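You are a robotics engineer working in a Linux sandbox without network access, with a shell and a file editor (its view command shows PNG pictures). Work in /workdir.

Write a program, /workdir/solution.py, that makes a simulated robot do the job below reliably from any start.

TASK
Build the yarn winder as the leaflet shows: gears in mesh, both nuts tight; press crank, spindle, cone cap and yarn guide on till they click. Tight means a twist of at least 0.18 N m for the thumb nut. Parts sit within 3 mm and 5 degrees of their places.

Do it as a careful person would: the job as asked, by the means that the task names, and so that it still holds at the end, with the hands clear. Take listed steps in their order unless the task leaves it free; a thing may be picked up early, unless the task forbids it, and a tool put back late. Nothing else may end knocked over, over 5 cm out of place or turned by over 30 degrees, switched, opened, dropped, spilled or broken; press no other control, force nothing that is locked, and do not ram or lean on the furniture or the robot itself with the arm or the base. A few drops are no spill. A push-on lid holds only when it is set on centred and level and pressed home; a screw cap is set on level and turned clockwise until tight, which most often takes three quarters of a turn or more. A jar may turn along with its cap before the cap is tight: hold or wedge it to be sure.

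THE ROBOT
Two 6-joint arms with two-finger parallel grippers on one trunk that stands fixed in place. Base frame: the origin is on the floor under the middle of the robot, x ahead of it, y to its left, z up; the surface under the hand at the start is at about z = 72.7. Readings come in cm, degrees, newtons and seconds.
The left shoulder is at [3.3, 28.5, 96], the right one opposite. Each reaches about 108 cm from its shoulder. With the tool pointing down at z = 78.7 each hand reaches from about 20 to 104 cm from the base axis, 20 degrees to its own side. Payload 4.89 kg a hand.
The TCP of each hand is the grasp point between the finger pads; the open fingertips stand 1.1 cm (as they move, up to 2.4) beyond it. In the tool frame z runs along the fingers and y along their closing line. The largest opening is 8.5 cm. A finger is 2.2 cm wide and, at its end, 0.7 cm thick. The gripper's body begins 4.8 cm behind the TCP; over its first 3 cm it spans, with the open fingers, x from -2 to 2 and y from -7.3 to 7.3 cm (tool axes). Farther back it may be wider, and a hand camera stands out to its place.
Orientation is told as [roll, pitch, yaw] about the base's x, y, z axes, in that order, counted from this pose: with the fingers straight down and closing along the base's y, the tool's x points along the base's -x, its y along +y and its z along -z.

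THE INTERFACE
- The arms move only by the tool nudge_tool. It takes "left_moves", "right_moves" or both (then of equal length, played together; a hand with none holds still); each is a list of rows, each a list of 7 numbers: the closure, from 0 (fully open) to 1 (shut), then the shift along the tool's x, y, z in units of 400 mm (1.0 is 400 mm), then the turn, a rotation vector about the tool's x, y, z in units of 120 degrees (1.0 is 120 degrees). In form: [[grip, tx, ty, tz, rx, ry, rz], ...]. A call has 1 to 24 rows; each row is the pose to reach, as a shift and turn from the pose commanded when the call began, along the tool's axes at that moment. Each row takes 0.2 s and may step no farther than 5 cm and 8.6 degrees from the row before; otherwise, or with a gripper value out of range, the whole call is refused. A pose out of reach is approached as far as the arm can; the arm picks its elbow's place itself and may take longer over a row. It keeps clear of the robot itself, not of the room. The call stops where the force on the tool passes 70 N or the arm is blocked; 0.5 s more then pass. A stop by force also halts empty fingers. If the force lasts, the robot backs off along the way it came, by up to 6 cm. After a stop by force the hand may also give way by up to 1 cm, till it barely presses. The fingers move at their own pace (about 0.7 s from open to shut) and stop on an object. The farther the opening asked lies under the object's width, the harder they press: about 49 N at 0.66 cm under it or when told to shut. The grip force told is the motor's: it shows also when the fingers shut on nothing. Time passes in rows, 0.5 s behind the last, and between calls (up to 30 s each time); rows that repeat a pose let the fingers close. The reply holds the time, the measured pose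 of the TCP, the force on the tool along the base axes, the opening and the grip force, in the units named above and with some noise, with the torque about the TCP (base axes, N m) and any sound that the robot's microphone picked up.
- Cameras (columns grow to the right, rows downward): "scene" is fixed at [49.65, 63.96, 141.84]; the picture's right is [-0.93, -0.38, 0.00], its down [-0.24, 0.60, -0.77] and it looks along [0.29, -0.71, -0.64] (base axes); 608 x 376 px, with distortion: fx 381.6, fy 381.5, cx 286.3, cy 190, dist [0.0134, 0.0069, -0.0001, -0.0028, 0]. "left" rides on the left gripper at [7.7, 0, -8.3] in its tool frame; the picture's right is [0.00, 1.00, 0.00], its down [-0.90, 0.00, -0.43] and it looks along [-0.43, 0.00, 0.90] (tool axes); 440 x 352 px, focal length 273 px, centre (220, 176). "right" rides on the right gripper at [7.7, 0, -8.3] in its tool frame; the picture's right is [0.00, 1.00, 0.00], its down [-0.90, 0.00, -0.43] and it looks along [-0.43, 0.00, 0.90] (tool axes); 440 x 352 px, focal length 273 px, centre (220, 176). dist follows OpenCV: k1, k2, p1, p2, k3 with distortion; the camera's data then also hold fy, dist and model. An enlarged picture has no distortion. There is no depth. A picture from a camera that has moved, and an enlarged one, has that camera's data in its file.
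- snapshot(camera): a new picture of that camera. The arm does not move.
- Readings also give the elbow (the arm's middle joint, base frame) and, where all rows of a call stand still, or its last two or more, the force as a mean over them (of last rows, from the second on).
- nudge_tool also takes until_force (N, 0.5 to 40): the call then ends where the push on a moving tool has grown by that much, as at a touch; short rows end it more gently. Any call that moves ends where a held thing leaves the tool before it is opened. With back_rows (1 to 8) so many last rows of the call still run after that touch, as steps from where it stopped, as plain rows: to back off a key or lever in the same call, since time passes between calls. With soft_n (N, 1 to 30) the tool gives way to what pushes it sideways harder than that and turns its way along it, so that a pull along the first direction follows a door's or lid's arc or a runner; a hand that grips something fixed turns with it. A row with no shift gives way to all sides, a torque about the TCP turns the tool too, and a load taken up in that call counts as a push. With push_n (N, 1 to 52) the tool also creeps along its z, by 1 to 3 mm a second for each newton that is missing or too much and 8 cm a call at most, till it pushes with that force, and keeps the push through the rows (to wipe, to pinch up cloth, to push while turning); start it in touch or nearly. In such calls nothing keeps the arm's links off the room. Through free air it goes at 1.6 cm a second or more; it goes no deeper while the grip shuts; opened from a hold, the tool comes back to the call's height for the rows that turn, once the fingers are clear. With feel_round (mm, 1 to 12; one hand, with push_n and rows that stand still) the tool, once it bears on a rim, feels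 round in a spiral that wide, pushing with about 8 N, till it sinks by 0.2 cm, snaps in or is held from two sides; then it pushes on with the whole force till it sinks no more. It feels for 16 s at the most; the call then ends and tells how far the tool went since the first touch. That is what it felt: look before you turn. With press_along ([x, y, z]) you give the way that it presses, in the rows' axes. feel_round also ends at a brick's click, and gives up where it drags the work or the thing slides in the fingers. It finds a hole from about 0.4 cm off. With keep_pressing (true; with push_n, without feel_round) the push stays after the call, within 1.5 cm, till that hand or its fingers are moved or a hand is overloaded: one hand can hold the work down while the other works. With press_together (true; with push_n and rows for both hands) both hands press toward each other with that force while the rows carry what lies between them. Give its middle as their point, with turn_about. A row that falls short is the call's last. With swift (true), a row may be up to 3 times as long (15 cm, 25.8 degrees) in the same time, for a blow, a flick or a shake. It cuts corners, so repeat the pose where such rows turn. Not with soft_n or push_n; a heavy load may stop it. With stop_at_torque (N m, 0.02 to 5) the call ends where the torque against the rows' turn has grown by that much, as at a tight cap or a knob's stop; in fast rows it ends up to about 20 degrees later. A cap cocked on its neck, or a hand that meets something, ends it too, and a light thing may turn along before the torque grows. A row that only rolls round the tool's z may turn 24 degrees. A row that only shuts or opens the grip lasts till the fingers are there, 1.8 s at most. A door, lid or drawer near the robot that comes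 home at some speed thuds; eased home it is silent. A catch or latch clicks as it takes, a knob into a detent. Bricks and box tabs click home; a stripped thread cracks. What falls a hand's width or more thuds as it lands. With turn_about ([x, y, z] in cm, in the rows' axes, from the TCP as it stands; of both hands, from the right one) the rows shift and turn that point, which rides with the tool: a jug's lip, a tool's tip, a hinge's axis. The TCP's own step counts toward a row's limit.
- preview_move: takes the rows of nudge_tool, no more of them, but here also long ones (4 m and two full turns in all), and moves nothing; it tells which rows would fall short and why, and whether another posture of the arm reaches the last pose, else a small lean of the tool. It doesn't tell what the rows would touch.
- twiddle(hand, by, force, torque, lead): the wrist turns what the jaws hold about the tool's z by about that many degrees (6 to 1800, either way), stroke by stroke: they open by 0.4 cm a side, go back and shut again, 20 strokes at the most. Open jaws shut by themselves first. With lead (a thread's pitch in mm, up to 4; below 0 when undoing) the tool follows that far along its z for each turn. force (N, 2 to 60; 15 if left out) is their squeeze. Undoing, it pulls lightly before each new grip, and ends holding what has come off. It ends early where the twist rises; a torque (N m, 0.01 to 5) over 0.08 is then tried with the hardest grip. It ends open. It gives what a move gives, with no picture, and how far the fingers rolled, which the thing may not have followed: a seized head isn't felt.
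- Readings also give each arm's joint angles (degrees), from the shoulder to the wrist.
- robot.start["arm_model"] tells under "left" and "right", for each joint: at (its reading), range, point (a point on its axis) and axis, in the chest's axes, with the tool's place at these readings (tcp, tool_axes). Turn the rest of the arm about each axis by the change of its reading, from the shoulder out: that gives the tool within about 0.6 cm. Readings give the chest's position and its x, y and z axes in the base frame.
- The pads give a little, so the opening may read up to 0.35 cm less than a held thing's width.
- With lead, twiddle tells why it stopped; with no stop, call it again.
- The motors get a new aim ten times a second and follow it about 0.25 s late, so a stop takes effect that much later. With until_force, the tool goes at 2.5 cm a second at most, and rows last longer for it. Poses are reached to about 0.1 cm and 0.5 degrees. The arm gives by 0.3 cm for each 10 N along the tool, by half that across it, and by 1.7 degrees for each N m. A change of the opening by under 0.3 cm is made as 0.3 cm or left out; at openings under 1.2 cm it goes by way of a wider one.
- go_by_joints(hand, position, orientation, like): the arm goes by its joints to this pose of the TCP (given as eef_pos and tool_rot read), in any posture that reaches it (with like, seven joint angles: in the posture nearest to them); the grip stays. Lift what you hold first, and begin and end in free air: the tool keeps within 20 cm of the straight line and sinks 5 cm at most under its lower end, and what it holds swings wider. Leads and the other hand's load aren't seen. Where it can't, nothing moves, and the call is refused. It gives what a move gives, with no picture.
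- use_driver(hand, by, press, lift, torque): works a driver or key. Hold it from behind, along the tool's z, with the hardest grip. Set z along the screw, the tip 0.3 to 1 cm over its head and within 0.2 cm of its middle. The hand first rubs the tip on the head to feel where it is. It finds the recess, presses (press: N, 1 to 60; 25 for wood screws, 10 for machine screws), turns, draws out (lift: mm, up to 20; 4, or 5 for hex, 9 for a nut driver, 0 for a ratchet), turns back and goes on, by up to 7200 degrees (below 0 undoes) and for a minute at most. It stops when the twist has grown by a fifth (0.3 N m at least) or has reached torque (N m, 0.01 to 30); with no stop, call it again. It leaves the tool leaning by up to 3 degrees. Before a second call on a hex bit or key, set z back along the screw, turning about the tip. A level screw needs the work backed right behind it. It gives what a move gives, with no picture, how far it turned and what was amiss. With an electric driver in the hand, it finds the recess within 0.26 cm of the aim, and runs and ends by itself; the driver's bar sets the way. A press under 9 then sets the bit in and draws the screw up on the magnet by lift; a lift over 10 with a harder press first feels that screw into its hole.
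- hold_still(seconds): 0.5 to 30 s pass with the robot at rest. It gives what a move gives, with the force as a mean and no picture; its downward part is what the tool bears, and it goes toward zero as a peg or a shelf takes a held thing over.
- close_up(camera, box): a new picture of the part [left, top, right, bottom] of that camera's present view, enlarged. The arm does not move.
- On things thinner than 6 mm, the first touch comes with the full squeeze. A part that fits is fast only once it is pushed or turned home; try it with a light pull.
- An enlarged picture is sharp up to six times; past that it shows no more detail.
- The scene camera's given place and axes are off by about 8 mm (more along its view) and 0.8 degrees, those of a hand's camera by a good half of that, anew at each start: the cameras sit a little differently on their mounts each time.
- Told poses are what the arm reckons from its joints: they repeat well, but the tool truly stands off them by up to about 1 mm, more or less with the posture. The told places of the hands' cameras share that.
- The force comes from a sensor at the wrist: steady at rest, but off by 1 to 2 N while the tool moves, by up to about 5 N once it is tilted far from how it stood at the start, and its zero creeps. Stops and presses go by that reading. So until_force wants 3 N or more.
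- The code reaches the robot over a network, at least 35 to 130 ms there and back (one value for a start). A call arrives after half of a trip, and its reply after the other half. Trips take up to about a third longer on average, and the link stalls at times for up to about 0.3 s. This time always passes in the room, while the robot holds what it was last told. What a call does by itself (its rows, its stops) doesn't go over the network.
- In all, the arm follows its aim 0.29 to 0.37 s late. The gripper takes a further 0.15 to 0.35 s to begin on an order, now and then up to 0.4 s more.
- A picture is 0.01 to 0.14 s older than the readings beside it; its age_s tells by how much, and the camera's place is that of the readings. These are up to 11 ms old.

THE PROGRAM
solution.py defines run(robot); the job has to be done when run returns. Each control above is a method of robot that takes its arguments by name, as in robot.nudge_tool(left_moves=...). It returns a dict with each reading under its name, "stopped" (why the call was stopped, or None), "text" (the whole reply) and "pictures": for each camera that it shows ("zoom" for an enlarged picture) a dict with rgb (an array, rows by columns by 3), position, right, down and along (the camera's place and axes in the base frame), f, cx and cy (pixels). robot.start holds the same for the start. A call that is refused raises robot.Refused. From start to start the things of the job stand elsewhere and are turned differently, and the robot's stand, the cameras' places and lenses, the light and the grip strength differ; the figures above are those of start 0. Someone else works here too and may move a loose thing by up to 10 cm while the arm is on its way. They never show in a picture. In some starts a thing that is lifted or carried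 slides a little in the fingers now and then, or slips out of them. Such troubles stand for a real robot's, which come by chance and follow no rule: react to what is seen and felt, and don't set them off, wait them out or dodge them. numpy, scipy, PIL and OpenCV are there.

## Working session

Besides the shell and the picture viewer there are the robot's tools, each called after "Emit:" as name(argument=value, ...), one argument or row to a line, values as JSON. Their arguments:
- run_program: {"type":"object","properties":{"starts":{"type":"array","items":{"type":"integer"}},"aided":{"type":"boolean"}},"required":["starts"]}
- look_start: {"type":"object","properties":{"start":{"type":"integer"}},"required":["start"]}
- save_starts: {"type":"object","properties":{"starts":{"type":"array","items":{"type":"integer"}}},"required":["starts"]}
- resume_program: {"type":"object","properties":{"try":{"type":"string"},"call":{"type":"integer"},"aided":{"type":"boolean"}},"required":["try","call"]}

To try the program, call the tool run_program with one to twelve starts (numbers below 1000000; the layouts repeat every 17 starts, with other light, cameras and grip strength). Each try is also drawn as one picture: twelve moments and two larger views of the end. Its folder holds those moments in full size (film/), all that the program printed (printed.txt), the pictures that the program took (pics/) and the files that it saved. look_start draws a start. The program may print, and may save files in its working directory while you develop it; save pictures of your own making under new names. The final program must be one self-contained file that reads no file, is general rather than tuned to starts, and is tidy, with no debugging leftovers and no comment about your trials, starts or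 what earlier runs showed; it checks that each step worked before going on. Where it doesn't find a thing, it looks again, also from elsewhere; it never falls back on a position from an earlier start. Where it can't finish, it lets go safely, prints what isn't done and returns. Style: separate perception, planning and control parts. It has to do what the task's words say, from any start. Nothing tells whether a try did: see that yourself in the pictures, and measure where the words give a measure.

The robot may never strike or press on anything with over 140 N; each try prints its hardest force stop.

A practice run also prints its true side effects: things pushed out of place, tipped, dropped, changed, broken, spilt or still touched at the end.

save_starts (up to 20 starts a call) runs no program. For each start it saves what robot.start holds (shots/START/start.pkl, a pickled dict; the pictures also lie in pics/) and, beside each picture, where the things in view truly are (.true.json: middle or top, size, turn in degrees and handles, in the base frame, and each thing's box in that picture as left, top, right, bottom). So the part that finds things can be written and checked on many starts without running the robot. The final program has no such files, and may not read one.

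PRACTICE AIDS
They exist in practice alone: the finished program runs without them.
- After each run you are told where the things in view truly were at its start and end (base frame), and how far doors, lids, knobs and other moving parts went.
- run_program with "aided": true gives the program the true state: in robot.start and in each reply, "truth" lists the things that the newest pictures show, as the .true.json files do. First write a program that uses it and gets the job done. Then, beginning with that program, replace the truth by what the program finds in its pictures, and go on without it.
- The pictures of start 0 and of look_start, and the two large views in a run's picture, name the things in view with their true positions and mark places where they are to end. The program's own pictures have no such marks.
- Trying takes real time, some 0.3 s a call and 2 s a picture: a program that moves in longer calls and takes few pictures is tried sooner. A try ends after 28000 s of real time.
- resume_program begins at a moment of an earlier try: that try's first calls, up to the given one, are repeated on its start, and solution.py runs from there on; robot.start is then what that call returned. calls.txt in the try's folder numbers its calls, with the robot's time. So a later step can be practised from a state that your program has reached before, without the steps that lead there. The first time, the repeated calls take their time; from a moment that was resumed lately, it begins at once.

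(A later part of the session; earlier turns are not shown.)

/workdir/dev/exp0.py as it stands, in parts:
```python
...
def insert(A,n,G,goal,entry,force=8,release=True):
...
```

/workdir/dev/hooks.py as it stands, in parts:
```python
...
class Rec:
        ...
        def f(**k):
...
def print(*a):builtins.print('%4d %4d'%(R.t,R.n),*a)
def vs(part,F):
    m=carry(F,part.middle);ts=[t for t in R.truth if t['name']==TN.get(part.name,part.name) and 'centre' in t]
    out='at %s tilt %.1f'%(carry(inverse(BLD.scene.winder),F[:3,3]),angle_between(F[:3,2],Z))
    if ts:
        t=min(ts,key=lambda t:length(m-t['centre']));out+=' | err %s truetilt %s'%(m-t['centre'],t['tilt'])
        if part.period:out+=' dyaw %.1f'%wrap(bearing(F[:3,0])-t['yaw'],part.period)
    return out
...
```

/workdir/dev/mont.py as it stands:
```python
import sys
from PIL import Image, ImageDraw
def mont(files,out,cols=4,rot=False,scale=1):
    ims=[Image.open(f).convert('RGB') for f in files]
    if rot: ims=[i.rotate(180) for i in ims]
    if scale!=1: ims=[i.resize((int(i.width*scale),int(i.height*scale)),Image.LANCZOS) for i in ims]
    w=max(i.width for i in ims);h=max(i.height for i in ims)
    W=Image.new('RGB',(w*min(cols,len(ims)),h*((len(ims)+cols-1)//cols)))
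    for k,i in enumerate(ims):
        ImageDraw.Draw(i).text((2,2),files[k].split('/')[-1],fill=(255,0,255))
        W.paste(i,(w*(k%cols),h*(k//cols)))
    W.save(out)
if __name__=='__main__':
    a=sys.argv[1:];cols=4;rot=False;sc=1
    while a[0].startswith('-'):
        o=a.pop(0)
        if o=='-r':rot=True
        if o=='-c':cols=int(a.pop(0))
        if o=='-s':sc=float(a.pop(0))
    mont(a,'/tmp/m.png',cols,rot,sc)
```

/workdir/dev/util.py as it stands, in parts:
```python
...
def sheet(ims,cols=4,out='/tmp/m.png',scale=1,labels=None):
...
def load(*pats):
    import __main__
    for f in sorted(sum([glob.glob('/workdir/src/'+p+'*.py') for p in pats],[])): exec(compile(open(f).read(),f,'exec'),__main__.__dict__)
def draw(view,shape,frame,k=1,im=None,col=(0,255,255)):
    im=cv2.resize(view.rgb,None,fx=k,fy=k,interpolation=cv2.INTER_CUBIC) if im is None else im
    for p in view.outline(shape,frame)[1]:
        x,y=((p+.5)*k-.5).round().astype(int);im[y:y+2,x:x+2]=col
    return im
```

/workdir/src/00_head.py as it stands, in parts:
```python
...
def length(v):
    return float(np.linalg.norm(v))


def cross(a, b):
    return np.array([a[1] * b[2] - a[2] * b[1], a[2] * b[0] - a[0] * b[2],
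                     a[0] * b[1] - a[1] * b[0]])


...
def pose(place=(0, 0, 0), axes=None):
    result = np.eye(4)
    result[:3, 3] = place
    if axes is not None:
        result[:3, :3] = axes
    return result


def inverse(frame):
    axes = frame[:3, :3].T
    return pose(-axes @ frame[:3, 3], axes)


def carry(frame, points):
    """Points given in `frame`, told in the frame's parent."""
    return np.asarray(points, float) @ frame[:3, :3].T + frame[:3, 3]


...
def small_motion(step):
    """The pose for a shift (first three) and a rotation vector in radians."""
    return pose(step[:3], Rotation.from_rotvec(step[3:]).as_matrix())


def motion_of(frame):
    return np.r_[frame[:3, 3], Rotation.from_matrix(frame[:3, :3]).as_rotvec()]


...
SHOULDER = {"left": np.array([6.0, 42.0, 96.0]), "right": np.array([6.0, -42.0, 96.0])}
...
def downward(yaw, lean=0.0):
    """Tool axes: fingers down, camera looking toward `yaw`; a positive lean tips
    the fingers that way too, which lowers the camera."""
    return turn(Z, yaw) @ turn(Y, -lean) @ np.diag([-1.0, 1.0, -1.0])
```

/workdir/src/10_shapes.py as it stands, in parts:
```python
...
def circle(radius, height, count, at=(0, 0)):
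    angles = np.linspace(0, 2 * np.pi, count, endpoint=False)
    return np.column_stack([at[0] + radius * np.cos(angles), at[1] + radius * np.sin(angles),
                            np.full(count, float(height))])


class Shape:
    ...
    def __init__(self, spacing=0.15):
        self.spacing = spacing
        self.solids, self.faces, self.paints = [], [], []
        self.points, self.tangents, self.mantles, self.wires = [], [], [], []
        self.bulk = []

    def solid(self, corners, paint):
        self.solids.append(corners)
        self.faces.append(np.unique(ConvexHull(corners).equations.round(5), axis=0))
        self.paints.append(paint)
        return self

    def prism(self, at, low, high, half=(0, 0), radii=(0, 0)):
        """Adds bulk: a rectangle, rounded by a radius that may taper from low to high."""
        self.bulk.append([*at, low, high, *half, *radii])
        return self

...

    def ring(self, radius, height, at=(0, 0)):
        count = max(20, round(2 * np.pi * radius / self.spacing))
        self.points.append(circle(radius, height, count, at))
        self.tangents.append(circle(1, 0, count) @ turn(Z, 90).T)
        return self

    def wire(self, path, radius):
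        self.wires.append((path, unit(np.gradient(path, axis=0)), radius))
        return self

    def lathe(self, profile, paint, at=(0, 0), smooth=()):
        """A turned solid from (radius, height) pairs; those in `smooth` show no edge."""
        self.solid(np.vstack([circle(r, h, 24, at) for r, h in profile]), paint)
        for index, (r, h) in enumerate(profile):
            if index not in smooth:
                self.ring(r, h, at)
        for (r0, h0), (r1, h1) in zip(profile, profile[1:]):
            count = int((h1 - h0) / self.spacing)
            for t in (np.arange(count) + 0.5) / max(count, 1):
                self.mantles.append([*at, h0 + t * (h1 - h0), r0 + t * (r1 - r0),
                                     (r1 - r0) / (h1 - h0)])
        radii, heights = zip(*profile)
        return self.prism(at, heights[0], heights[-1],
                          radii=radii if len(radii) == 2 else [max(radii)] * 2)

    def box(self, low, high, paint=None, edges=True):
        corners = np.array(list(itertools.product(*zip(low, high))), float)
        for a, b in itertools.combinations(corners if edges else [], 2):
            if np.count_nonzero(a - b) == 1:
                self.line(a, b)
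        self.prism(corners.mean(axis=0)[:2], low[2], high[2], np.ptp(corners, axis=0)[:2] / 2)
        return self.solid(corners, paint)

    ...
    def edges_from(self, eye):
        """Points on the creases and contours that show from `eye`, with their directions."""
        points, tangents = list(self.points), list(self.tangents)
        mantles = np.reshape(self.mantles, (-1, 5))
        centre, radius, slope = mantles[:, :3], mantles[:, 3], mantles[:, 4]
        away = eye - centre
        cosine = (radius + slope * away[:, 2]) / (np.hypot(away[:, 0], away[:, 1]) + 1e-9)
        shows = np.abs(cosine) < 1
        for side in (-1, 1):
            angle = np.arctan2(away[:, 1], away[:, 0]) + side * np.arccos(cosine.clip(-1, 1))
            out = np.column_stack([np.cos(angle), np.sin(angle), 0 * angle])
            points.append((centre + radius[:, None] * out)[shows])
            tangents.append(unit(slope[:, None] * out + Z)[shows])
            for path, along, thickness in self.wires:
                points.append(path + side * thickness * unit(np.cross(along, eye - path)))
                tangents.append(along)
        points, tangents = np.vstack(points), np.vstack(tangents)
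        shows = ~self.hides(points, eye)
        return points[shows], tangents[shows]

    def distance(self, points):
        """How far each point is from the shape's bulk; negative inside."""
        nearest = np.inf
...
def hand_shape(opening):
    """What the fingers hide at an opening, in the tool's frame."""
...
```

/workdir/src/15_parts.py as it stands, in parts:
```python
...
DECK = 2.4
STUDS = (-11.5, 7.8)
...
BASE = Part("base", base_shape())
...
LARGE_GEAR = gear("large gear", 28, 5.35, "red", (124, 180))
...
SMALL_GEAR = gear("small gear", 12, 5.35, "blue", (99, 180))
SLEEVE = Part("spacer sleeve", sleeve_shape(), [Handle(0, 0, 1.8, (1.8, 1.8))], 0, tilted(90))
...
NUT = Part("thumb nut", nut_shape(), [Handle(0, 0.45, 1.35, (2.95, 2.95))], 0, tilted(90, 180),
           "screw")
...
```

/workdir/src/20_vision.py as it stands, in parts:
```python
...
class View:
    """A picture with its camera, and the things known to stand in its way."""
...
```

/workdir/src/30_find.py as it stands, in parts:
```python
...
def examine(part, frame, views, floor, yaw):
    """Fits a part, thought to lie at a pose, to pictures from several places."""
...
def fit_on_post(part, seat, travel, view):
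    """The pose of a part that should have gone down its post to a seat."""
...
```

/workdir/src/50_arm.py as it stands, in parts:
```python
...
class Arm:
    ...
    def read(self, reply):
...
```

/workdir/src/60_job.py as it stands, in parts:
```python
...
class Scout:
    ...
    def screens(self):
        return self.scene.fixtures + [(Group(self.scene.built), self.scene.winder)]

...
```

```bash
cd /workdir && cat > dev/calls.py <<'E'
import pickle,sys,numpy as np,glob
d=glob.glob('/workdir/runs/'+sys.argv[1]+'*')[0];a,b=int(sys.argv[2]),int(sys.argv[3])
S,L=pickle.load(open(d+'/log.pkl','rb'))
off=int(sys.argv[4]) if len(sys.argv)>4 else 0
for i in range(max(a-1-off,0),min(b-off,len(L))):
    n,k,q=L[i]
    side='left' if 'left_moves' in k or k.get('hand')=='left' or k.get('camera')=='left' else 'right' if 'right_moves' in k or k.get('hand')=='right' or k.get('camera')=='right' else side if 'side' in dir() else 'right'
    if isinstance(q,str):print(i+1+off,n,q);continue
    if side+'_eef_pos' not in q:print(i+1+off,n);continue
    rows=k.get(side+'_moves');o={x:y for x,y in k.items() if not x.endswith('_moves') and x not in('press_along','hand','seconds')}
    print(i+1+off,n[:5],side[0],len(rows) if rows else '','ask %.2f'%(8.5*(1-rows[-1][0])) if rows else '',o or '',q[side+'_eef_pos'],q[side+'_tool_rot'],'F',q[side+'_wrist_force'],'Mz',q[side+'_moment'][2],'op',q[side+'_opening'],q[side+'_grasp_force'],(q.get('stopped') or '')[28:90],q.get('heard') or '',[v for x,v in q.items() if 'since' in x or 'rolled' in x] or '')
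E
python dev/calls.py 015 322 342; python dev/calls.py 015 352 362;  python dev/calls.py 015 192 200; python dev/calls.py 015 266 272; head -75 runs/015_start7/printed.txt | cut -c1-150
```

```text
322 nudge l 1 ask 3.50  [72.34, 8.22, 89.33] [0.2, 0.0, -13.3] F [-0.5, -0.1, -0.2] Mz -0.05 op 3.57 0.1   
323 nudge l 3 ask 3.50  [72.3, 8.37, 88.68] [0.2, 0.0, -16.7] F [-0.5, -0.1, 0.1] Mz -0.01 op 3.57 0.1   
324 hold_ l    [72.3, 8.37, 88.69] [0.2, 0.0, -16.7] F [-0.3, -0.4, 0.1] Mz -0.01 op 3.57 0.1   
325 nudge l 21 ask 3.50 {'until_force': 7} [72.28, 8.27, 80.62] [-0.2, 0.2, -16.7] F [-0.2, -0.3, 0.0] Mz -0.01 op 3.57 0.0   
326 nudge l 1 ask 3.50  [72.34, 8.36, 80.63] [0.2, 0.0, -16.7] F [0.0, -0.1, 0.3] Mz -0.01 op 3.57 0.2   
327 nudge l 1 ask 3.50  [72.26, 8.27, 80.72] [-0.2, 0.2, -16.7] F [-0.3, 0.0, 0.2] Mz -0.03 op 3.57 0.0   
328 nudge l 1 ask 3.50  [72.39, 8.31, 80.62] [0.2, 0.0, -16.7] F [-0.4, -0.3, -0.2] Mz -0.02 op 3.57 0.0   
329 nudge l 7 ask 3.50  [72.4, 8.29, 80.64] [-0.2, 0.1, 143.7] F [-0.3, -0.3, 0.2] Mz -0.01 op 3.57 0.1   
330 nudge l 1 ask 2.70  [72.35, 8.23, 80.63] [0.0, 0.1, 143.6] F [-2.2, -3.0, 0.2] Mz -0.01 op 2.87 20.0   
331 nudge l 1 ask 2.70  [72.35, 8.23, 80.63] [0.0, 0.1, 143.6] F [0.6, -4.8, -0.1] Mz -0.01 op 2.87 20.0   
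332 nudge l 1 ask 2.70  [72.35, 8.24, 80.63] [-0.1, 0.1, 143.6] F [0.5, -4.5, -0.1] Mz -0.02 op 2.87 19.4   
333 nudge l 1 ask 2.70  [72.35, 8.24, 80.63] [0.0, 0.3, 143.5] F [1.7, -8.3, -0.2] Mz -0.02 op 2.87 20.1   
334 nudge l 14 ask 2.70 {'stop_at_torque': 0.12} [72.29, 8.33, 80.54] [0.0, -0.2, -176.3] F [1.3, -5.2, 0.0] Mz -0.01 op 2.87 19.5   
335 nudge l 1 ask 3.50  [72.29, 8.32, 80.54] [0.0, -0.2, -176.3] F [-0.2, 0.1, 0.0] Mz -0.04 op 3.48 0.2   
336 nudge l 1 ask 3.50  [72.32, 8.51, 80.68] [0.0, -0.2, -176.3] F [0.1, -0.1, -0.3] Mz -0.02 op 3.48 0.0   
337 nudge l 1 ask 3.50  [72.28, 8.32, 80.66] [-0.1, 0.5, -176.8] F [-0.1, 0.1, -0.1] Mz -0.02 op 3.48 0.0   
338 nudge l 1 ask 3.50  [72.27, 8.33, 80.64] [0.0, -0.2, -176.3] F [0.2, -0.2, -0.1] Mz -0.02 op 3.48 0.1   
339 nudge l 14 ask 3.50  [72.33, 8.27, 80.65] [0.3, -0.3, 143.8] F [0.1, -0.2, 0.2] Mz -0.02 op 3.48 0.1   
340 nudge l 1 ask 2.70  [72.36, 8.24, 80.67] [0.3, -0.3, 143.7] F [0.1, -0.1, 0.0] Mz -0.03 op 2.81 3.5   
341 nudge l 7 ask 2.70  [72.36, 8.29, 88.61] [0.2, -0.2, 143.7] F [0.0, -0.1, -0.1] Mz -0.04 op 2.67 0.2   
342 hold_ l    [72.36, 8.29, 88.62] [0.2, -0.1, 143.7] F [0.1, -0.2, -0.2] Mz -0.03 op 2.67 0.1   
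352 nudge r 20 ask 4.15 {'until_force': 6} [72.19, 8.3, 81.29] [0.3, -0.4, 69.2] F [-0.1, 0.4, 0.9] Mz 0.02 op 4.15 0.1   
353 nudge r 1 ask 4.15  [72.21, 8.32, 81.24] [-0.1, 0.3, 68.7] F [-0.5, 0.6, 0.0] Mz 0.02 op 4.15 0.1   
354 nudge r 1 ask 4.15  [72.14, 8.36, 81.23] [0.4, 0.1, 69.2] F [0.0, 0.6, 0.9] Mz 0.03 op 4.15 0.0   
355 nudge r 1 ask 4.15  [72.29, 8.4, 81.33] [0.3, -0.4, 68.7] F [-0.1, 0.5, 0.5] Mz 0.02 op 4.15 0.0   
356 nudge r 1 ask 2.29  [72.24, 8.41, 81.33] [-0.1, -0.2, 68.7] F [-0.5, 1.1, 0.3] Mz 0.02 op 2.87 40.3   
357 nudge r 5 ask 2.29 {'until_force': 30} [72.21, 8.11, 83.11] [0.4, 0.2, 68.6] F [-0.9, -4.9, -13.4] Mz 0.01 op 2.87 40.8   
358 nudge r 3 ask 2.29  [72.33, 8.33, 84.09] [0.3, 0.0, 67.2] F [-1.6, -4.7, -12.6] Mz 0.06 op 2.93 40.9   
359 hold_ r    [72.36, 8.38, 84.12] [0.3, 0.0, 66.9] F [-1.1, -4.3, -13.2] Mz 0.08 op 2.93 40.9   
360 close_up
361 nudge r 3 ask 2.29  [72.42, 8.65, 84.08] [-1.1, 5.9, 66.7] F [-0.6, -2.5, -11.9] Mz 0.05 op 2.93 40.8   
362 hold_ r    [72.42, 8.65, 84.09] [-1.2, 5.8, 66.8] F [-0.6, -2.9, -11.7] Mz 0.06 op 2.93 41.4   
192 nudge l 4 ask 1.14  [72.28, 8.19, 82.66] [-0.1, 0.2, -82.8] F [-0.1, -0.3, 0.2] Mz -0.02 op 1.71 41.8   
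193 nudge l 1 ask 1.14  [72.38, 8.13, 82.66] [-0.1, 0.2, -82.8] F [-0.2, -0.3, 0.3] Mz -0.03 op 1.71 41.7   
194 nudge l 1 ask 1.14  [72.21, 8.12, 82.66] [-0.1, 0.2, -82.8] F [0.0, -0.2, 0.3] Mz -0.02 op 1.71 41.4   
195 nudge l 1 ask 1.14  [72.36, 8.13, 82.67] [-0.1, 0.2, -82.8] F [-0.3, -0.3, 0.1] Mz 0.0 op 1.71 42.0   
196 nudge l 24 ask 1.14 {'until_force': 7} [72.34, 8.11, 78.3] [0.0, 0.3, -82.8] F [-1.9, 0.4, 6.6] Mz -0.02 op 1.71 42.2   
197 nudge l 1 ask 1.14  [72.34, 8.11, 78.3] [0.0, 0.2, -82.8] F [-1.6, 0.3, 4.6] Mz -0.03 op 1.71 42.3   
198 nudge l 1 ask 1.14  [72.33, 8.11, 78.3] [-0.1, 0.2, -82.8] F [0.0, -0.5, 0.2] Mz -0.03 op 1.71 42.2   
199 nudge l 1 ask 3.00  [72.33, 8.11, 78.3] [0.3, -0.2, -82.8] F [-0.4, -0.2, 0.1] Mz -0.01 op 2.99 0.1   
200 nudge l 7 ask 3.00  [72.25, 8.15, 86.34] [0.3, -0.2, -82.8] F [-0.1, 0.4, -0.1] Mz -0.01 op 2.99 0.0   
266 close_up
267 nudge r 4 ask 1.14  [71.22, -10.92, 82.88] [-0.1, -0.4, 72.8] F [0.3, 0.0, 1.3] Mz 0.01 op 1.77 41.5   
268 nudge r 24 ask 1.14 {'until_force': 7} [71.24, -10.95, 82.56] [-0.1, -0.3, 72.8] F [-0.1, -0.1, 0.4] Mz 0.01 op 1.77 41.8 ): the force on the tool changed by as much as was asked; the   
269 nudge r 1 ask 1.14 {'push_n': 9, 'feel_round': 4} [71.24, -11.02, 78.67] [0.1, -0.2, 72.9] F [-0.5, 0.7, 1.8] Mz 0.01 op 1.71 41.5 ): it sank and bears again, or is held from two sides; the com  [[0.01, -0.05, -3.85]]
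270 nudge r 3 ask 1.14 {'until_force': 7} [71.24, -11.01, 78.67] [0.1, -0.2, 72.9] F [-0.3, 0.9, 1.5] Mz 0.01 op 1.71 41.6 ): the force on the tool changed by as much as was asked; the   
271 nudge r 1 ask 3.00  [71.24, -11.01, 78.67] [0.1, -0.2, 72.9] F [0.1, 1.0, 0.8] Mz 0.0 op 3.04 0.0   
272 nudge r 7 ask 3.00  [71.26, -11.05, 86.67] [0.1, -0.2, 72.9] F [0.1, 0.0, -0.3] Mz 0.0 op 3.04 0.0   
   7    6   pads 0.87
  14   13   base left [71.65 -3.18 72.94] -93.24
  24   19   pads 0.89
  28   23   base right [71.67 -3.2  72.99] -93.12
  31   26   note bridge plate 0.77 at [ 0.02 11.51  1.36] tilt 0.0 | err [-0.03 -0.04  0.16] truetilt 0 dyaw -0.1 
  36   29   note yarn guide 0.68 at [32.99 11.05  0.31] tilt 0.0 | err [ 0.    0.06 -0.22] truetilt 0 dyaw -0.0 
  43   34   note spacer sleeve 0.75 at [-17.94  -2.67   0.41] tilt 0.8 | err [-0.1   0.06  0.4 ] truetilt 0 
  43   38   note large gear 0.85 at [-33.53  13.32  -0.24] tilt 0.1 | err [ 0.29  0.06 -0.28] truetilt 0 dyaw 0.3 
  43   39   note crank 0.66 at [-17.07 -14.61   1.  ] tilt 89.7 | err [ 0.11 -0.21 -0.53] truetilt 90 dyaw 0.1 
  43   41   note idler gear 0.78 at [-25.56  -0.73  -0.01] tilt 0.4 | err [ 0.03 -0.03 -0.07] truetilt 0 dyaw 0.2 
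  43   45   note small gear 0.79 at [-16.07  15.22  -0.21] tilt 0.2 | err [ 0.34 -0.18 -0.24] truetilt 0 dyaw 0.1 
  43   46  surveyed [-29. -12.] 9 3 pics 27
  54   63  surveyed [-29.   6.] 5 3 pics 42
  67   68   note spacer sleeve 0.83 at [ 4.65 -8.05  0.11] tilt 1.2 | err [0.08 0.02 0.11] truetilt 0 
  67   69   note spindle 0.85 at [21.04 -0.97  0.22] tilt 0.2 | err [ 0.06 -0.04  0.21] truetilt 0 
  67   70   note cone cap 0.82 at [38.98  4.66  0.37] tilt 1.1 | err [-0.    0.04  0.37] truetilt 0 
  67   73  surveyed [29.  6.] 5 3 pics 49
  73   77   note yarn cone 0.70 at [38.02 -9.94 -0.  ] tilt 0.2 | err [ 0.07 -0.11 -0.  ] truetilt 0 
  73   78   note thumb nut 0.90 at [ 20.92 -11.05   0.25] tilt 1.2 | err [-0.09 -0.07  0.24] truetilt 0 
  73   79   note thumb nut 0.85 at [  2.55 -19.1    0.27] tilt 0.5 | err [-0.04 -0.11  0.27] truetilt 0 
  73   79  surveyed [ 29. -12.] 2 3 pics 53
  73   79 STEP large gear
  73   79   plan large gear left lean 0 w 2.2+1.2 seat
  87   87   examine large gear 0.80 at [-33.48  12.99   0.04] tilt 0.0 | err [-0.04  0.02  0.  ] truetilt 0 dyaw 0.3
  94   89   grip 2.2 40.2 [ 0.04 -0.01 -0.02]
 101   93   held large gear  0.83 [-0.02  0.   -0.01] [ 0.03 -0.05  0.1 ]  err [ 0.03 -0.05  0.02] truetilt 0 dyaw -0.2
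 101   94   aim [ 0.01 -0.01 -0.  ]
 112  100   threaded True [0.04 0.01 0.01] [ 0.5 -0.5  1.1]
 117  104   seat large gear 0.84 at [-5.99  0.03  2.4 ] tilt 0.2 | err [ 0.01 -0.02  0.01] truetilt 0 dyaw 0.0
 117  104 The large gear is on.
 117  104 STEP idler gear
 117  104   plan idler gear left lean 0 w 5.0+1.2 seat
 128  111   examine idler gear 0.82 at [-25.57  -0.83   0.15] tilt 0.0 | err [-0.07 -0.02  0.04] truetilt 0 dyaw 0.2
 135  114   grip 4.87 36.0 [-0.01 -0.01 -0.02]
 142  118   held idler gear  0.82 [-0.04  0.    0.01] [ 0.29  0.02 -0.02]  err [-0.    0.03  0.12] truetilt 1 dyaw 0.4
 142  119   aim [ 0.01 -0.03  0.02]
 152  124   threaded True [-0.01  0.05  0.03] [0.  0.1 1.2]
 156  128   seat idler gear 0.89 at [-0.24 -0.01  2.37] tilt 0.2 | err [-0.03  0.03 -0.02] truetilt 0 dyaw -0.2
 156  128 The idler gear is on.
 156  128 STEP small gear
 156  128   plan small gear left lean 0 w 2.2+1.2 seat
 167  135   examine small gear 0.73 at [-16.24  14.85   0.11] tilt 0.0 | err [ 0.01 -0.04  0.05] truetilt 0 dyaw -0.0
 175  138   grip 2.15 40.2 [ 0.   -0.03  0.  ]
 181  142   held small gear  0.80 [-0.02  0.    0.02] [-0.07 -0.18  0.15]  err [0.   0.04 0.09] truetilt 0 dyaw -0.6
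 181  143   aim [0.01 0.01 0.02]
 190  146   threaded True [ 0.02 -0.02  0.01] [-0.1 -0.5  0.8]
 194  150   seat small gear 0.77 at [ 3.62 -0.01  2.41] tilt 0.2 | err [-0.07  0.02  0.04] truetilt 0 dyaw 0.5
 194  150 The small gear is on.
 194  150 STEP spacer sleeve
 194  150   plan spacer sleeve left lean 0 w 1.8+1.2 seat
 205  157   examine spacer sleeve 0.71 at [-17.85  -2.59   0.21] tilt 0.0 | err [0.01 0.   0.16] truetilt 0
 214  162   grip 1.77 42.3 [0.08 0.05 0.  ]
 220  166   held spacer sleeve  0.78 [0.01 0.   0.01] [-0.13  0.21 -0.05]  err [-0.03 -0.01  0.14] truetilt 0
 220  167   aim [-0.01 -0.03  0.  ]
 229  170   threaded True [-0.   -0.02  0.1 ] [ 0.1 -0.3  1. ]
 233  174   seat spacer sleeve 0.64 at [-11.48  -0.02   2.73] tilt 4.8 | err [-0.03  0.12  0.37] truetilt 0
 233  174   plan spacer sleeve left lean 4 w 1.8+1.2 seat
 241  181   examine spacer sleeve 0.50 at [-11.45  -0.     2.42] tilt 0.0 | err [-0.01  0.02  0.07] truetilt 0
 252  186   grip 1.71 42.1 [-0.05 -0.08  0.04]
 256  190   held spacer sleeve  0.82 [ 0.05  0.   -0.03] [ 0.13  0.08 -0.03]  err [-0.04  0.01  0.05] truetilt 0
 256  191   aim [-0.03 -0.05  0.01]
 267  196   threaded True [ 0.06 -0.02  0.02] [-1.7  0.1  7. ]
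 273  202   seat spacer sleeve 0.63 at [-11.48   0.05   2.66] tilt 4.8 | err [0.02 0.1  0.31] truetilt 0
 273  202   plan spacer sleeve right lean 4 w 1.8+1.2 seat
 291  210   examine spacer sleeve 0.60 at [-11.5    0.03   2.45] tilt 0.0 | err [0.   0.05 0.1 ] truetilt 0
 300  213   grip 1.8 41.2 [-0.    0.03  0.04]
 304  217   held spacer sleeve  0.77 [-0.    0.   -0.03] [-0.1   0.11 -0.02]  err [-0.04  0.07  0.16] truetilt 0
 304  218   aim [ 0.01  0.01 -0.01]
 312  220   threaded True [0.02 0.   0.02] [0.4 0.3 0.6]
 317  224   seat spacer sleeve 0.89 at [-11.49  -0.02   2.41] tilt 1.0 | err [-0.01 -0.    0.09] truetilt 0
 317  224 The spacer sleeve is on.
 317  224 STEP spacer sleeve
 317  224   plan spacer sleeve right lean 1 w 1.8+1.2 seat
 327  231   examine spacer sleeve 0.75 at [ 4.63 -8.19  0.23] tilt 0.0 | err [-0.02  0.02  0.22] truetilt 0
 336  236 Trying again, as the fingers have not got the part.
```

```bash
cd /workdir && cat > /tmp/c.py <<'E'
import sys;sys.path.insert(0,'dev')
import pickle,numpy as np
exec(open('src/00_head.py').read())
np.set_printoptions(suppress=True,precision=2,linewidth=170)
def toolof(r,side):return pose(r[side+'_eef_pos'],Rotation.from_euler('xyz',r[side+'_tool_rot'],degrees=True).as_matrix()@downward(0))
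S,L=pickle.load(open('runs/015_start7/log.pkl','rb'))
C={s:toolof(S,s) for s in SHOULDER}
for i,(n,k,q) in enumerate(L[:200]):
    if n!='nudge_tool':continue
    s='left' if 'left_moves' in k else 'right'
    r=np.array(k[s+'_moves'][-1]);C[s]=C[s]@small_motion(np.r_[r[1:4]*40,np.radians(r[4:]*120)])
    M=toolof(q,s);m=motion_of(inverse(C[s])@M)
    print(i+1,s[0],len(k[s+'_moves']),M[:3,3]-C[s][:3,3],np.degrees(m[3:]),'STOP' if q['stopped'] else '')
    if q['stopped']:C[s]=M
E
python /tmp/c.py | head -100; python dev/mont.py -c 3 runs/015_start7/o_0157_ex1* runs/015_start7/o_0174_seat* runs/015_start7/o_0259_ex1* runs/015_start7/o_0259_ex0* runs/015_start7/o_0265_held* runs/015_start7/o_0274*
```

```text
1 r 10 [-0.03  0.04 -0.05] [-0.  -0.2 -0.2] 
2 l 9 [-0.01  0.05 -0.06] [0. 0. 0.] 
7 l 9 [-0.03 -0.06 -0.01] [0. 0. 0.] 
10 l 3 [-0.04  0.01 -0.07] [ 0.  -0.2  0. ] 
14 l 22 [-0.    0.01 -0.  ] [ 0.  -0.2 -0.1] 
15 r 14 [ 0.02  0.06 -0.05] [-0.2 -0.   0.1] 
20 r 9 [-0.04  0.05  0.02] [-0.   0.2 -0.2] 
24 r 6 [ 0.04 -0.04 -0.02] [0.  0.3 0. ] 
27 r 12 [-0.02 -0.01  0.03] [-0.  -0.1 -0.3] 
30 r 13 [-0.02  0.02 -0.05] [ 0.1 -0.  -0.1] 
31 l 10 [-0.   -0.06 -0.02] [-0.1  0.3 -0.2] 
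47 l 8 [-0.05  0.01 -0.07] [-0.2  0.1 -0.2] 
64 l 13 [-0.03 -0.01 -0.03] [ 0.  -0.2  0. ] 
65 r 12 [ 0.05  0.06 -0.05] [ 0.1  0.1 -0.2] 
74 r 7 [ 0.05 -0.02 -0.02] [ 0.1 -0.1  0.1] 
80 r 9 [ 0.    0.06 -0.06] [ 0.2  0.1 -0.2] 
81 l 1 [-0.03 -0.01 -0.02] [ 0.  -0.2  0. ] 
82 l 18 [-0.01  0.02 -0.05] [0.11 0.18 0.13] 
85 l 4 [-0.03 -0.   -0.04] [0.06 0.06 0.16] 
88 l 19 [-0.02 -0.01 -0.05] [ 0.06 -0.24  0.19] 
89 l 1 [-0.01 -0.01 -0.04] [-0.14  0.26  0.19] 
90 l 5 [-0.04 -0.01 -0.08] [-0.14  0.26  0.19] 
91 l 16 [ 0.01 -0.02 -0.02] [0.09 0.1  0.04] 
95 l 4 [-0.02 -0.05 -0.05] [ 0.21 -0.15  0.1 ] 
96 l 1 [ 0.03 -0.04 -0.  ] [-0.17  0.11  0.16] 
97 l 1 [-0.01  0.01 -0.  ] [0.06 0.36 0.23] 
98 l 1 [-0.01  0.04 -0.08] [0.28 0.12 0.29] 
99 l 24 [0.01 0.02 0.08] [0.18 0.22 0.29] 
100 l 1 [ 0.06 -0.    0.44] [0.08 0.32 0.29] STOP
101 l 1 [0. 0. 0.] [0. 0. 0.] 
102 l 7 [-0.05  0.01 -0.04] [-0.  -0.1 -0. ] 
105 l 1 [-0.03  0.01  0.01] [ 0.   0.  -0.5] 
106 l 14 [-0.18 -0.03 -0.03] [ 0.26 -0.06 -0.25] 
109 l 4 [-0.08  0.   -0.04] [ 0.31 -0.01 -0.11] 
112 l 19 [-0.08 -0.03 -0.07] [ 0.21 -0.1  -0.5 ] 
113 l 1 [-0.09 -0.04 -0.09] [ 0.11 -0.21 -0.39] 
114 l 1 [-0.09 -0.04 -0.09] [ 0.11 -0.21 -0.39] 
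115 l 5 [-0.14 -0.01 -0.05] [ 0.11 -0.21 -0.39] 
116 l 17 [ 0.04 -0.04 -0.07] [ 0.31  0.09 -0.36] 
120 l 4 [ 0.02 -0.09 -0.07] [ 0.2   0.11 -0.18] 
121 l 1 [ 0.07 -0.03  0.02] [ 0.19  0.12 -0.1 ] 
122 l 1 [ 0.04 -0.07 -0.04] [ 0.19  0.13 -0.01] 
123 l 1 [0.08 0.01 0.04] [0.18 0.14 0.07] 
124 l 20 [ 0.03 -0.04  0.42] [0.08 0.14 0.07] STOP
125 l 1 [ 0.    0.   -0.01] [-0.   0.  -0.5] 
126 l 7 [-0.    0.02 -0.04] [ 0.1  0.  -0.5] 
129 l 1 [-0.    0.02 -0.05] [-0.   0.  -0.5] 
130 l 14 [-0.2   0.1   0.12] [-0.09 -0.08 -0.34] 
133 l 4 [-0.11  0.07  0.05] [-0.17 -0.17 -0.18] 
136 l 19 [-0.08  0.09  0.07] [-0.07 -0.36 -0.53] 
137 l 1 [-0.06  0.06  0.06] [-0.28 -0.16 -0.37] 
138 l 1 [-0.07  0.06  0.08] [-0.28 -0.16 -0.37] 
139 l 5 [-0.15  0.09  0.1 ] [-0.28 -0.16 -0.37] 
140 l 13 [-0.02 -0.02 -0.04] [-0.12 -0.05 -0.24] 
144 l 4 [ 0.01  0.03 -0.07] [ 0.   -0.23 -0.22] 
145 l 24 [ 0.01 -0.03  0.09] [ 0.   -0.23 -0.22] 
146 l 1 [ 0.02 -0.07  0.45] [ 0.   -0.23 -0.22] STOP
147 l 1 [-0.01  0.   -0.01] [0. 0. 0.] 
148 l 7 [-0.01 -0.03 -0.09] [-0. -0. -0.] 
151 l 1 [-0.01 -0.03 -0.08] [-0. -0. -0.] 
152 l 10 [-0.04  0.02  0.08] [-0.04  0.08  0.04] 
155 l 4 [-0.11 -0.03  0.07] [-0.09  0.15  0.09] 
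158 l 20 [-0.03  0.04  0.08] [ 0.01  0.15 -0.36] 
159 l 1 [-0.01 -0.01  0.07] [-0.39  0.15 -0.31] 
160 l 1 [-0.08  0.01  0.04] [-0.29  0.15 -0.27] 
161 l 1 [0.   0.05 0.05] [-0.19  0.15 -0.22] 
162 l 1 [0.   0.05 0.05] [-0.19  0.15 -0.22] 
163 l 5 [-0.05  0.04  0.03] [-0.19  0.15 -0.22] 
164 l 11 [-0.06 -0.02  0.01] [-0.11  0.35 -0.01] 
168 l 4 [-0.01  0.    0.03] [-0.04  0.28  0.12] 
169 l 1 [ 0.03 -0.01  0.04] [ 0.03  0.2  -0.15] 
170 l 24 [-0.02  0.    0.49] [ 0.03  0.3  -0.15] STOP
171 l 1 [0. 0. 0.] [0. 0. 0.] 
172 l 7 [-0.01  0.06 -0.02] [-0.  -0.1  0. ] 
175 l 1 [-0.02  0.06 -0.03] [0. 0. 0.] 
176 l 4 [-0.05  0.07 -0.  ] [-0.13 -0.01 -0.26] 
179 l 4 [-0.08  0.04 -0.07] [ 0.08 -0.11 -0.02] 
182 l 20 [ 0.01 -0.01 -0.05] [-0.12 -0.21  0.18] 
183 l 1 [ 0.01  0.04 -0.05] [ 0.08 -0.01 -0.12] 
184 l 1 [ 0.02  0.1  -0.06] [-0.12 -0.11  0.08] 
185 l 1 [-0.07  0.04 -0.05] [ 0.08  0.09 -0.22] 
186 l 1 [-0.03  0.02 -0.02] [ 0.08  0.09 -0.22] 
187 l 5 [-0.03  0.02  0.05] [ 0.08  0.09 -0.22] 
188 l 4 [-0.07 -0.02  0.06] [-0.12  0.    0.14] 
192 l 4 [-0.07  0.04  0.02] [-0.09  0.09  0.14] 
193 l 1 [0.02 0.04 0.01] [-0.06  0.18  0.14] 
194 l 1 [-0.05  0.03 -0.01] [-0.04  0.27  0.14] 
195 l 1 [ 0.02  0.02 -0.02] [-0.01  0.36  0.13] 
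196 l 24 [-0.    0.03  0.36] [-0.11  0.46  0.13] 
197 l 1 [0.02 0.03 0.15] [-0.11  0.36  0.13] 
198 l 1 [ 0.03  0.03 -0.  ] [-0.01  0.36  0.13] 
199 l 1 [ 0.03  0.03 -0.  ] [-0.41 -0.04  0.13] 
200 l 7 [-0.06  0.05  0.04] [-0.41 -0.04  0.13] 
```

View /tmp/m.png

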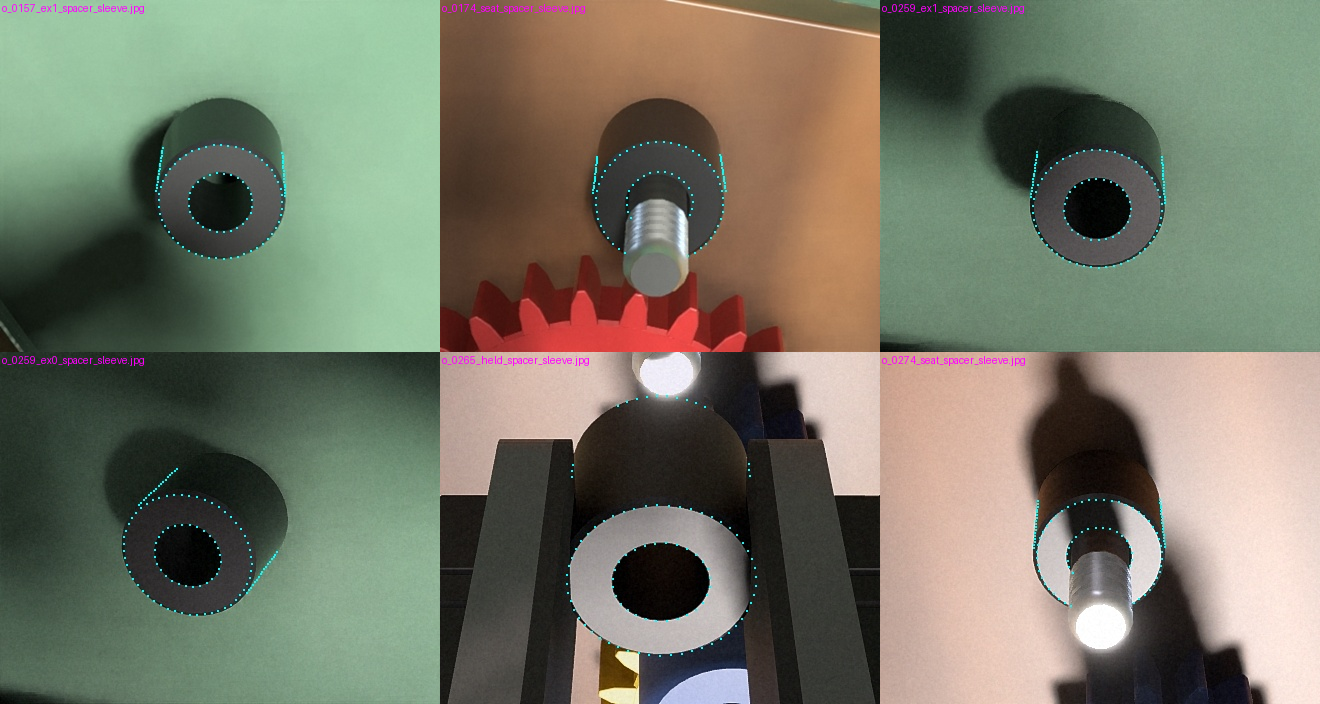

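```bash
cd /workdir && cat > dev/ed.py <<'E'
import glob
def rep(f,a,b,n=1):
    p=glob.glob('/workdir/src/'+f+'*')[0] if '/' not in f else f
    s=open(p).read();assert s.count(a)>=1,('missing',a[:70]);assert n==0 or s.count(a)==n,('count',s.count(a),a[:70])
    open(p,'w').write(s.replace(a,b))
def cut(f,a,z,b):
    """replace from the start of a up to (not including) z"""
    p=glob.glob('/workdir/src/'+f+'*')[0] if '/' not in f else f
    s=open(p).read();assert s.count(a)==1,('count',s.count(a),a[:70]);i=s.index(a);j=s.index(z,i+1) if z else len(s)
    open(p,'w').write(s[:i]+b+s[j:])
E
cat dev/dettest.py; cat > /tmp/e.py <<'E'
import sys;sys.path.insert(0,'dev')
from ed import *
rep('10','''        self.points, self.tangents, self.mantles, self.wires = [], [], [], []
        self.bulk = []''','''        self.points, self.tangents, self.mantles, self.bends, self.wires = [], [], [], [], []
        self.bulk = []''')
cut('10','    def ring(self','    def wire(','''    def ring(self, radius, height, at=(0, 0), slopes=None):
        """A round edge; between two `slopes` it is a bend, which shows only as a contour."""
        count = max(20, round(2 * np.pi * radius / self.spacing))
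        points, out = circle(radius, height, count, at), circle(1, 0, count)
        if slopes is None:
            self.points.append(points)
            self.tangents.append(np.cross(Z, out))
        else:
            self.bends.append((points, np.cross(Z, out), [out - slope * Z for slope in slopes]))
        return self

''')
cut('10','        """A turned solid from','    def box(','''        """A turned solid from (radius, height) pairs; those in `smooth` show no crease."""
        radii, heights = zip(*profile)
        slopes = np.diff(radii) / np.diff(heights)
        self.solid(np.vstack([circle(r, h, 24, at) for r, h in profile]), paint)
        for index, (r, h) in enumerate(profile):
            if index not in smooth:
                self.ring(r, h, at)
            elif 0 < index < len(slopes):
                self.ring(r, h, at, slopes[index - 1:index + 1])
        for (r, h), rise, slope in zip(profile, np.diff(heights), slopes):
            count = int(rise / self.spacing)
            for up in rise * (np.arange(count) + 0.5) / max(count, 1):
                self.mantles.append([*at, h + up, r + slope * up, slope])
        return self.prism(at, heights[0], heights[-1],
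                          radii=radii if len(radii) == 2 else [max(radii)] * 2)

''')
rep('10','''                tangents.append(along)
        points, tangents = np.vstack(points), np.vstack(tangents)
''','''                tangents.append(along)
        for path, along, normals in self.bends:
            is_contour = (normals * (eye - path)).sum(axis=2).prod(axis=0) < 0
            points.append(path[is_contour])
            tangents.append(along[is_contour])
        points, tangents = np.vstack(points), np.vstack(tangents)
''')
E
cat > /tmp/t.py <<'E'
import sys;sys.path.insert(0,'dev')
from util import *
load('00','1','2','30')
def toolof(r,side):return pose(r[side+'_eef_pos'],Rotation.from_euler('xyz',r[side+'_tool_rot'],degrees=True).as_matrix()@downward(0))
S,L=pickle.load(open('runs/015_start7/log.pkl','rb'));ST=pickle.load(open('runs/015_start7/states.pkl','rb'))[299]
V={}
for i,(n,k,q) in enumerate(L):
    if 'left_eef_pos' in q:last=q
    if n=='close_up':
        s=k['camera'];p=q['pictures']['zoom'];T=toolof(last,s)
        V[i+1]=View(dict(p,rgb=cv2.imdecode(p['rgb'],1)),T@ST['arms'][s][0],[(hand_shape(last[s+'_opening']),T)],ST['arms'][s][1]),q['truth']
ims=[]
for n,part,at in[(157,SLEEVE,(-17.85,-2.59,0)),(231,SLEEVE,(4.63,-8.19,0)),(259,SLEEVE,(-4.74,-9.19,0)),(307,NUT,(2.49,-19.11,0)),(87,LARGE_GEAR,(-33.48,12.99,0)),(135,SMALL_GEAR,(-16.24,14.85,0))]:
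    F=ST['winder']@pose(at);vs=[V[n-3][0],V[n][0]];f=examine(part,F,vs,F[2,3],0)
    m=carry(f.frame,part.middle);t=min([t['centre'] for t in V[n][1] if 'centre' in t],key=lambda c:length(m-c))
    print(part.name,'%.2f'%f.score,f.frame[2,3]-F[2,3],m-t,t);ims.append(draw(vs[1],part.shape,f.frame))
for n in(174,202,224,274):
    F=ST['winder']@pose([STUDS[n>270],0,DECK]);V[n][0].screens.append((BASE.shape,ST['winder']));f=fit_on_post(SLEEVE,F,4,V[n][0]);print(f.support,motion_of(inverse(F)@f.frame))
sheet(ims[:4],2)
E
python /tmp/t.py; python /tmp/e.py; python /tmp/t.py
```

```text
exec(open('dev/util.py').read());load('0','1','2','3');exec(open('dev/logs.py').read())
cv2.setNumThreads(1);ims=[];lab=[];RES=[]
for d in [RUNS[int(i)] for i in sys.argv[1]]:
    B0,L,T=getlog(d);tb=[t for t in T if t['name']=='winder base'][0];B=pose(np.subtract(tb['centre'],[0,0,3.39]),turn(Z,tb['yaw']));t0=time.time();n=0
    for i,o in enumerate(L):
        if o['tag']!='survey':continue
        s=Shot(d,L,i);v=s.view
        g=carry(inverse(B),v.on_level(np.dstack(np.meshgrid(np.arange(440),np.arange(352))),B[2,3]+1))
        area=(off_board(g)<14)&(g[...,1]>-24)&(cv2.dilate(v.silhouette(*s.scr[0]),np.ones((25,25)))==0);area[255:]=0;area[:8]=0;area[:,:8]=0;area[:,-8:]=0
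        area&=~((g[...,1]>21)&(np.abs(g[...,0]-2.5)<29))&~((np.abs(g[...,0])<14)&(np.abs(g[...,1])<5.5))
        for name,part in NAMES.items():
            if part in (PLATE,GUIDE):continue
            for bs,px in blobs(v,part,6.5,area,4):
                P=v.on_level(px,B[2,3]+1);c=s.close_up(P,1.9*part.size+4);fl=B[2,3]-(.8 if off_board(carry(inverse(B),P))>0.5 else 0)
                t1=time.time();f=recognise(part,c,P,fl,tb['yaw'])[0];n+=1;mid=carry(f.frame,part.middle)
                t=min([t for t in T if t['name']==name],key=lambda t:length(mid-t['centre']))
                DBG=(0,0,0);agreement(part,f.frame,c);RES.append(dict(dbg=DBG,rel=inverse(B)@f.frame,bs=bs,run=d[-2:],i=i,name=name,err=length(mid-t['centre']),near=length((P-t['centre'])[:2])<part.size*.5+1,tilt=angle_between(f.frame[:3,2],Z),t=t,score=f.score,sup=f.support,count=f.count,dt=time.time()-t1,at=carry(inverse(B),mid),im=cv2.resize(draw(c,part.shape,f.frame),(220,176),interpolation=cv2.INTER_AREA)))
    print(d,n,time.time()-t0)
pickle.dump(RES,open('/tmp/res%s.pkl'%sys.argv[1][0],'wb'))
spacer sleeve 0.71 0.21873950081187843 [0.006 0.004 0.163] [70.1, 14.8, 73.9]
spacer sleeve 0.76 0.2669155383889006 [-0.022  0.023  0.217] [63.3, -7.4, 73.9]
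spacer sleeve 0.75 0.3388995374248651 [-0.028  0.033  0.287] [62.8, 2.0, 73.9]
thumb nut 0.66 0.14380717655929232 [-0.058  0.029  0.093] [52.5, -4.6, 73.7]
large gear 0.80 0.08890923052543087 [-0.037  0.023  0.005] [86.5, 29.5, 75.7]
small gear 0.73 0.1260216199230797 [ 0.005 -0.044  0.046] [87.4, 12.2, 75.7]
0.6467481691448322 [ 0.033 -0.025  0.466 -0.006 -0.078  0.091]
0.6093401667886298 [ 0.007 -0.013  0.399 -0.018 -0.055  0.007]
0.8451857195041766 [ 0.016  0.008 -0.088 -0.005 -0.023 -0.069]
0.891532304544735 [ 0.048  0.024  0.04  -0.003 -0.016  0.003]
spacer sleeve 0.79 0.20490150457200684 [0.006 0.005 0.149] [70.1, 14.8, 73.9]
spacer sleeve 0.74 0.2559127412862381 [-0.02   0.023  0.206] [63.3, -7.4, 73.9]
spacer sleeve 0.71 0.3284680865921814 [-0.028  0.033  0.276] [62.8, 2.0, 73.9]
thumb nut 0.70 0.1329498311476982 [-0.069  0.033  0.082] [52.5, -4.6, 73.7]
large gear 0.80 0.0900000233060041 [-0.038  0.024  0.006] [86.5, 29.5, 75.7]
small gear 0.71 0.11788603962702382 [ 0.007 -0.045  0.038] [87.4, 12.2, 75.7]
0.6928636224063085 [ 0.015 -0.022  0.336  0.    -0.042  0.058]
0.6931545455578649 [ 0.015  0.016  0.298  0.005 -0.043 -0.066]
0.8301868230873013 [ 0.02   0.008 -0.005 -0.002 -0.006 -0.06 ]
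0.8327971197872561 [ 0.009  0.033 -0.032 -0.004 -0.009  0.046]
```

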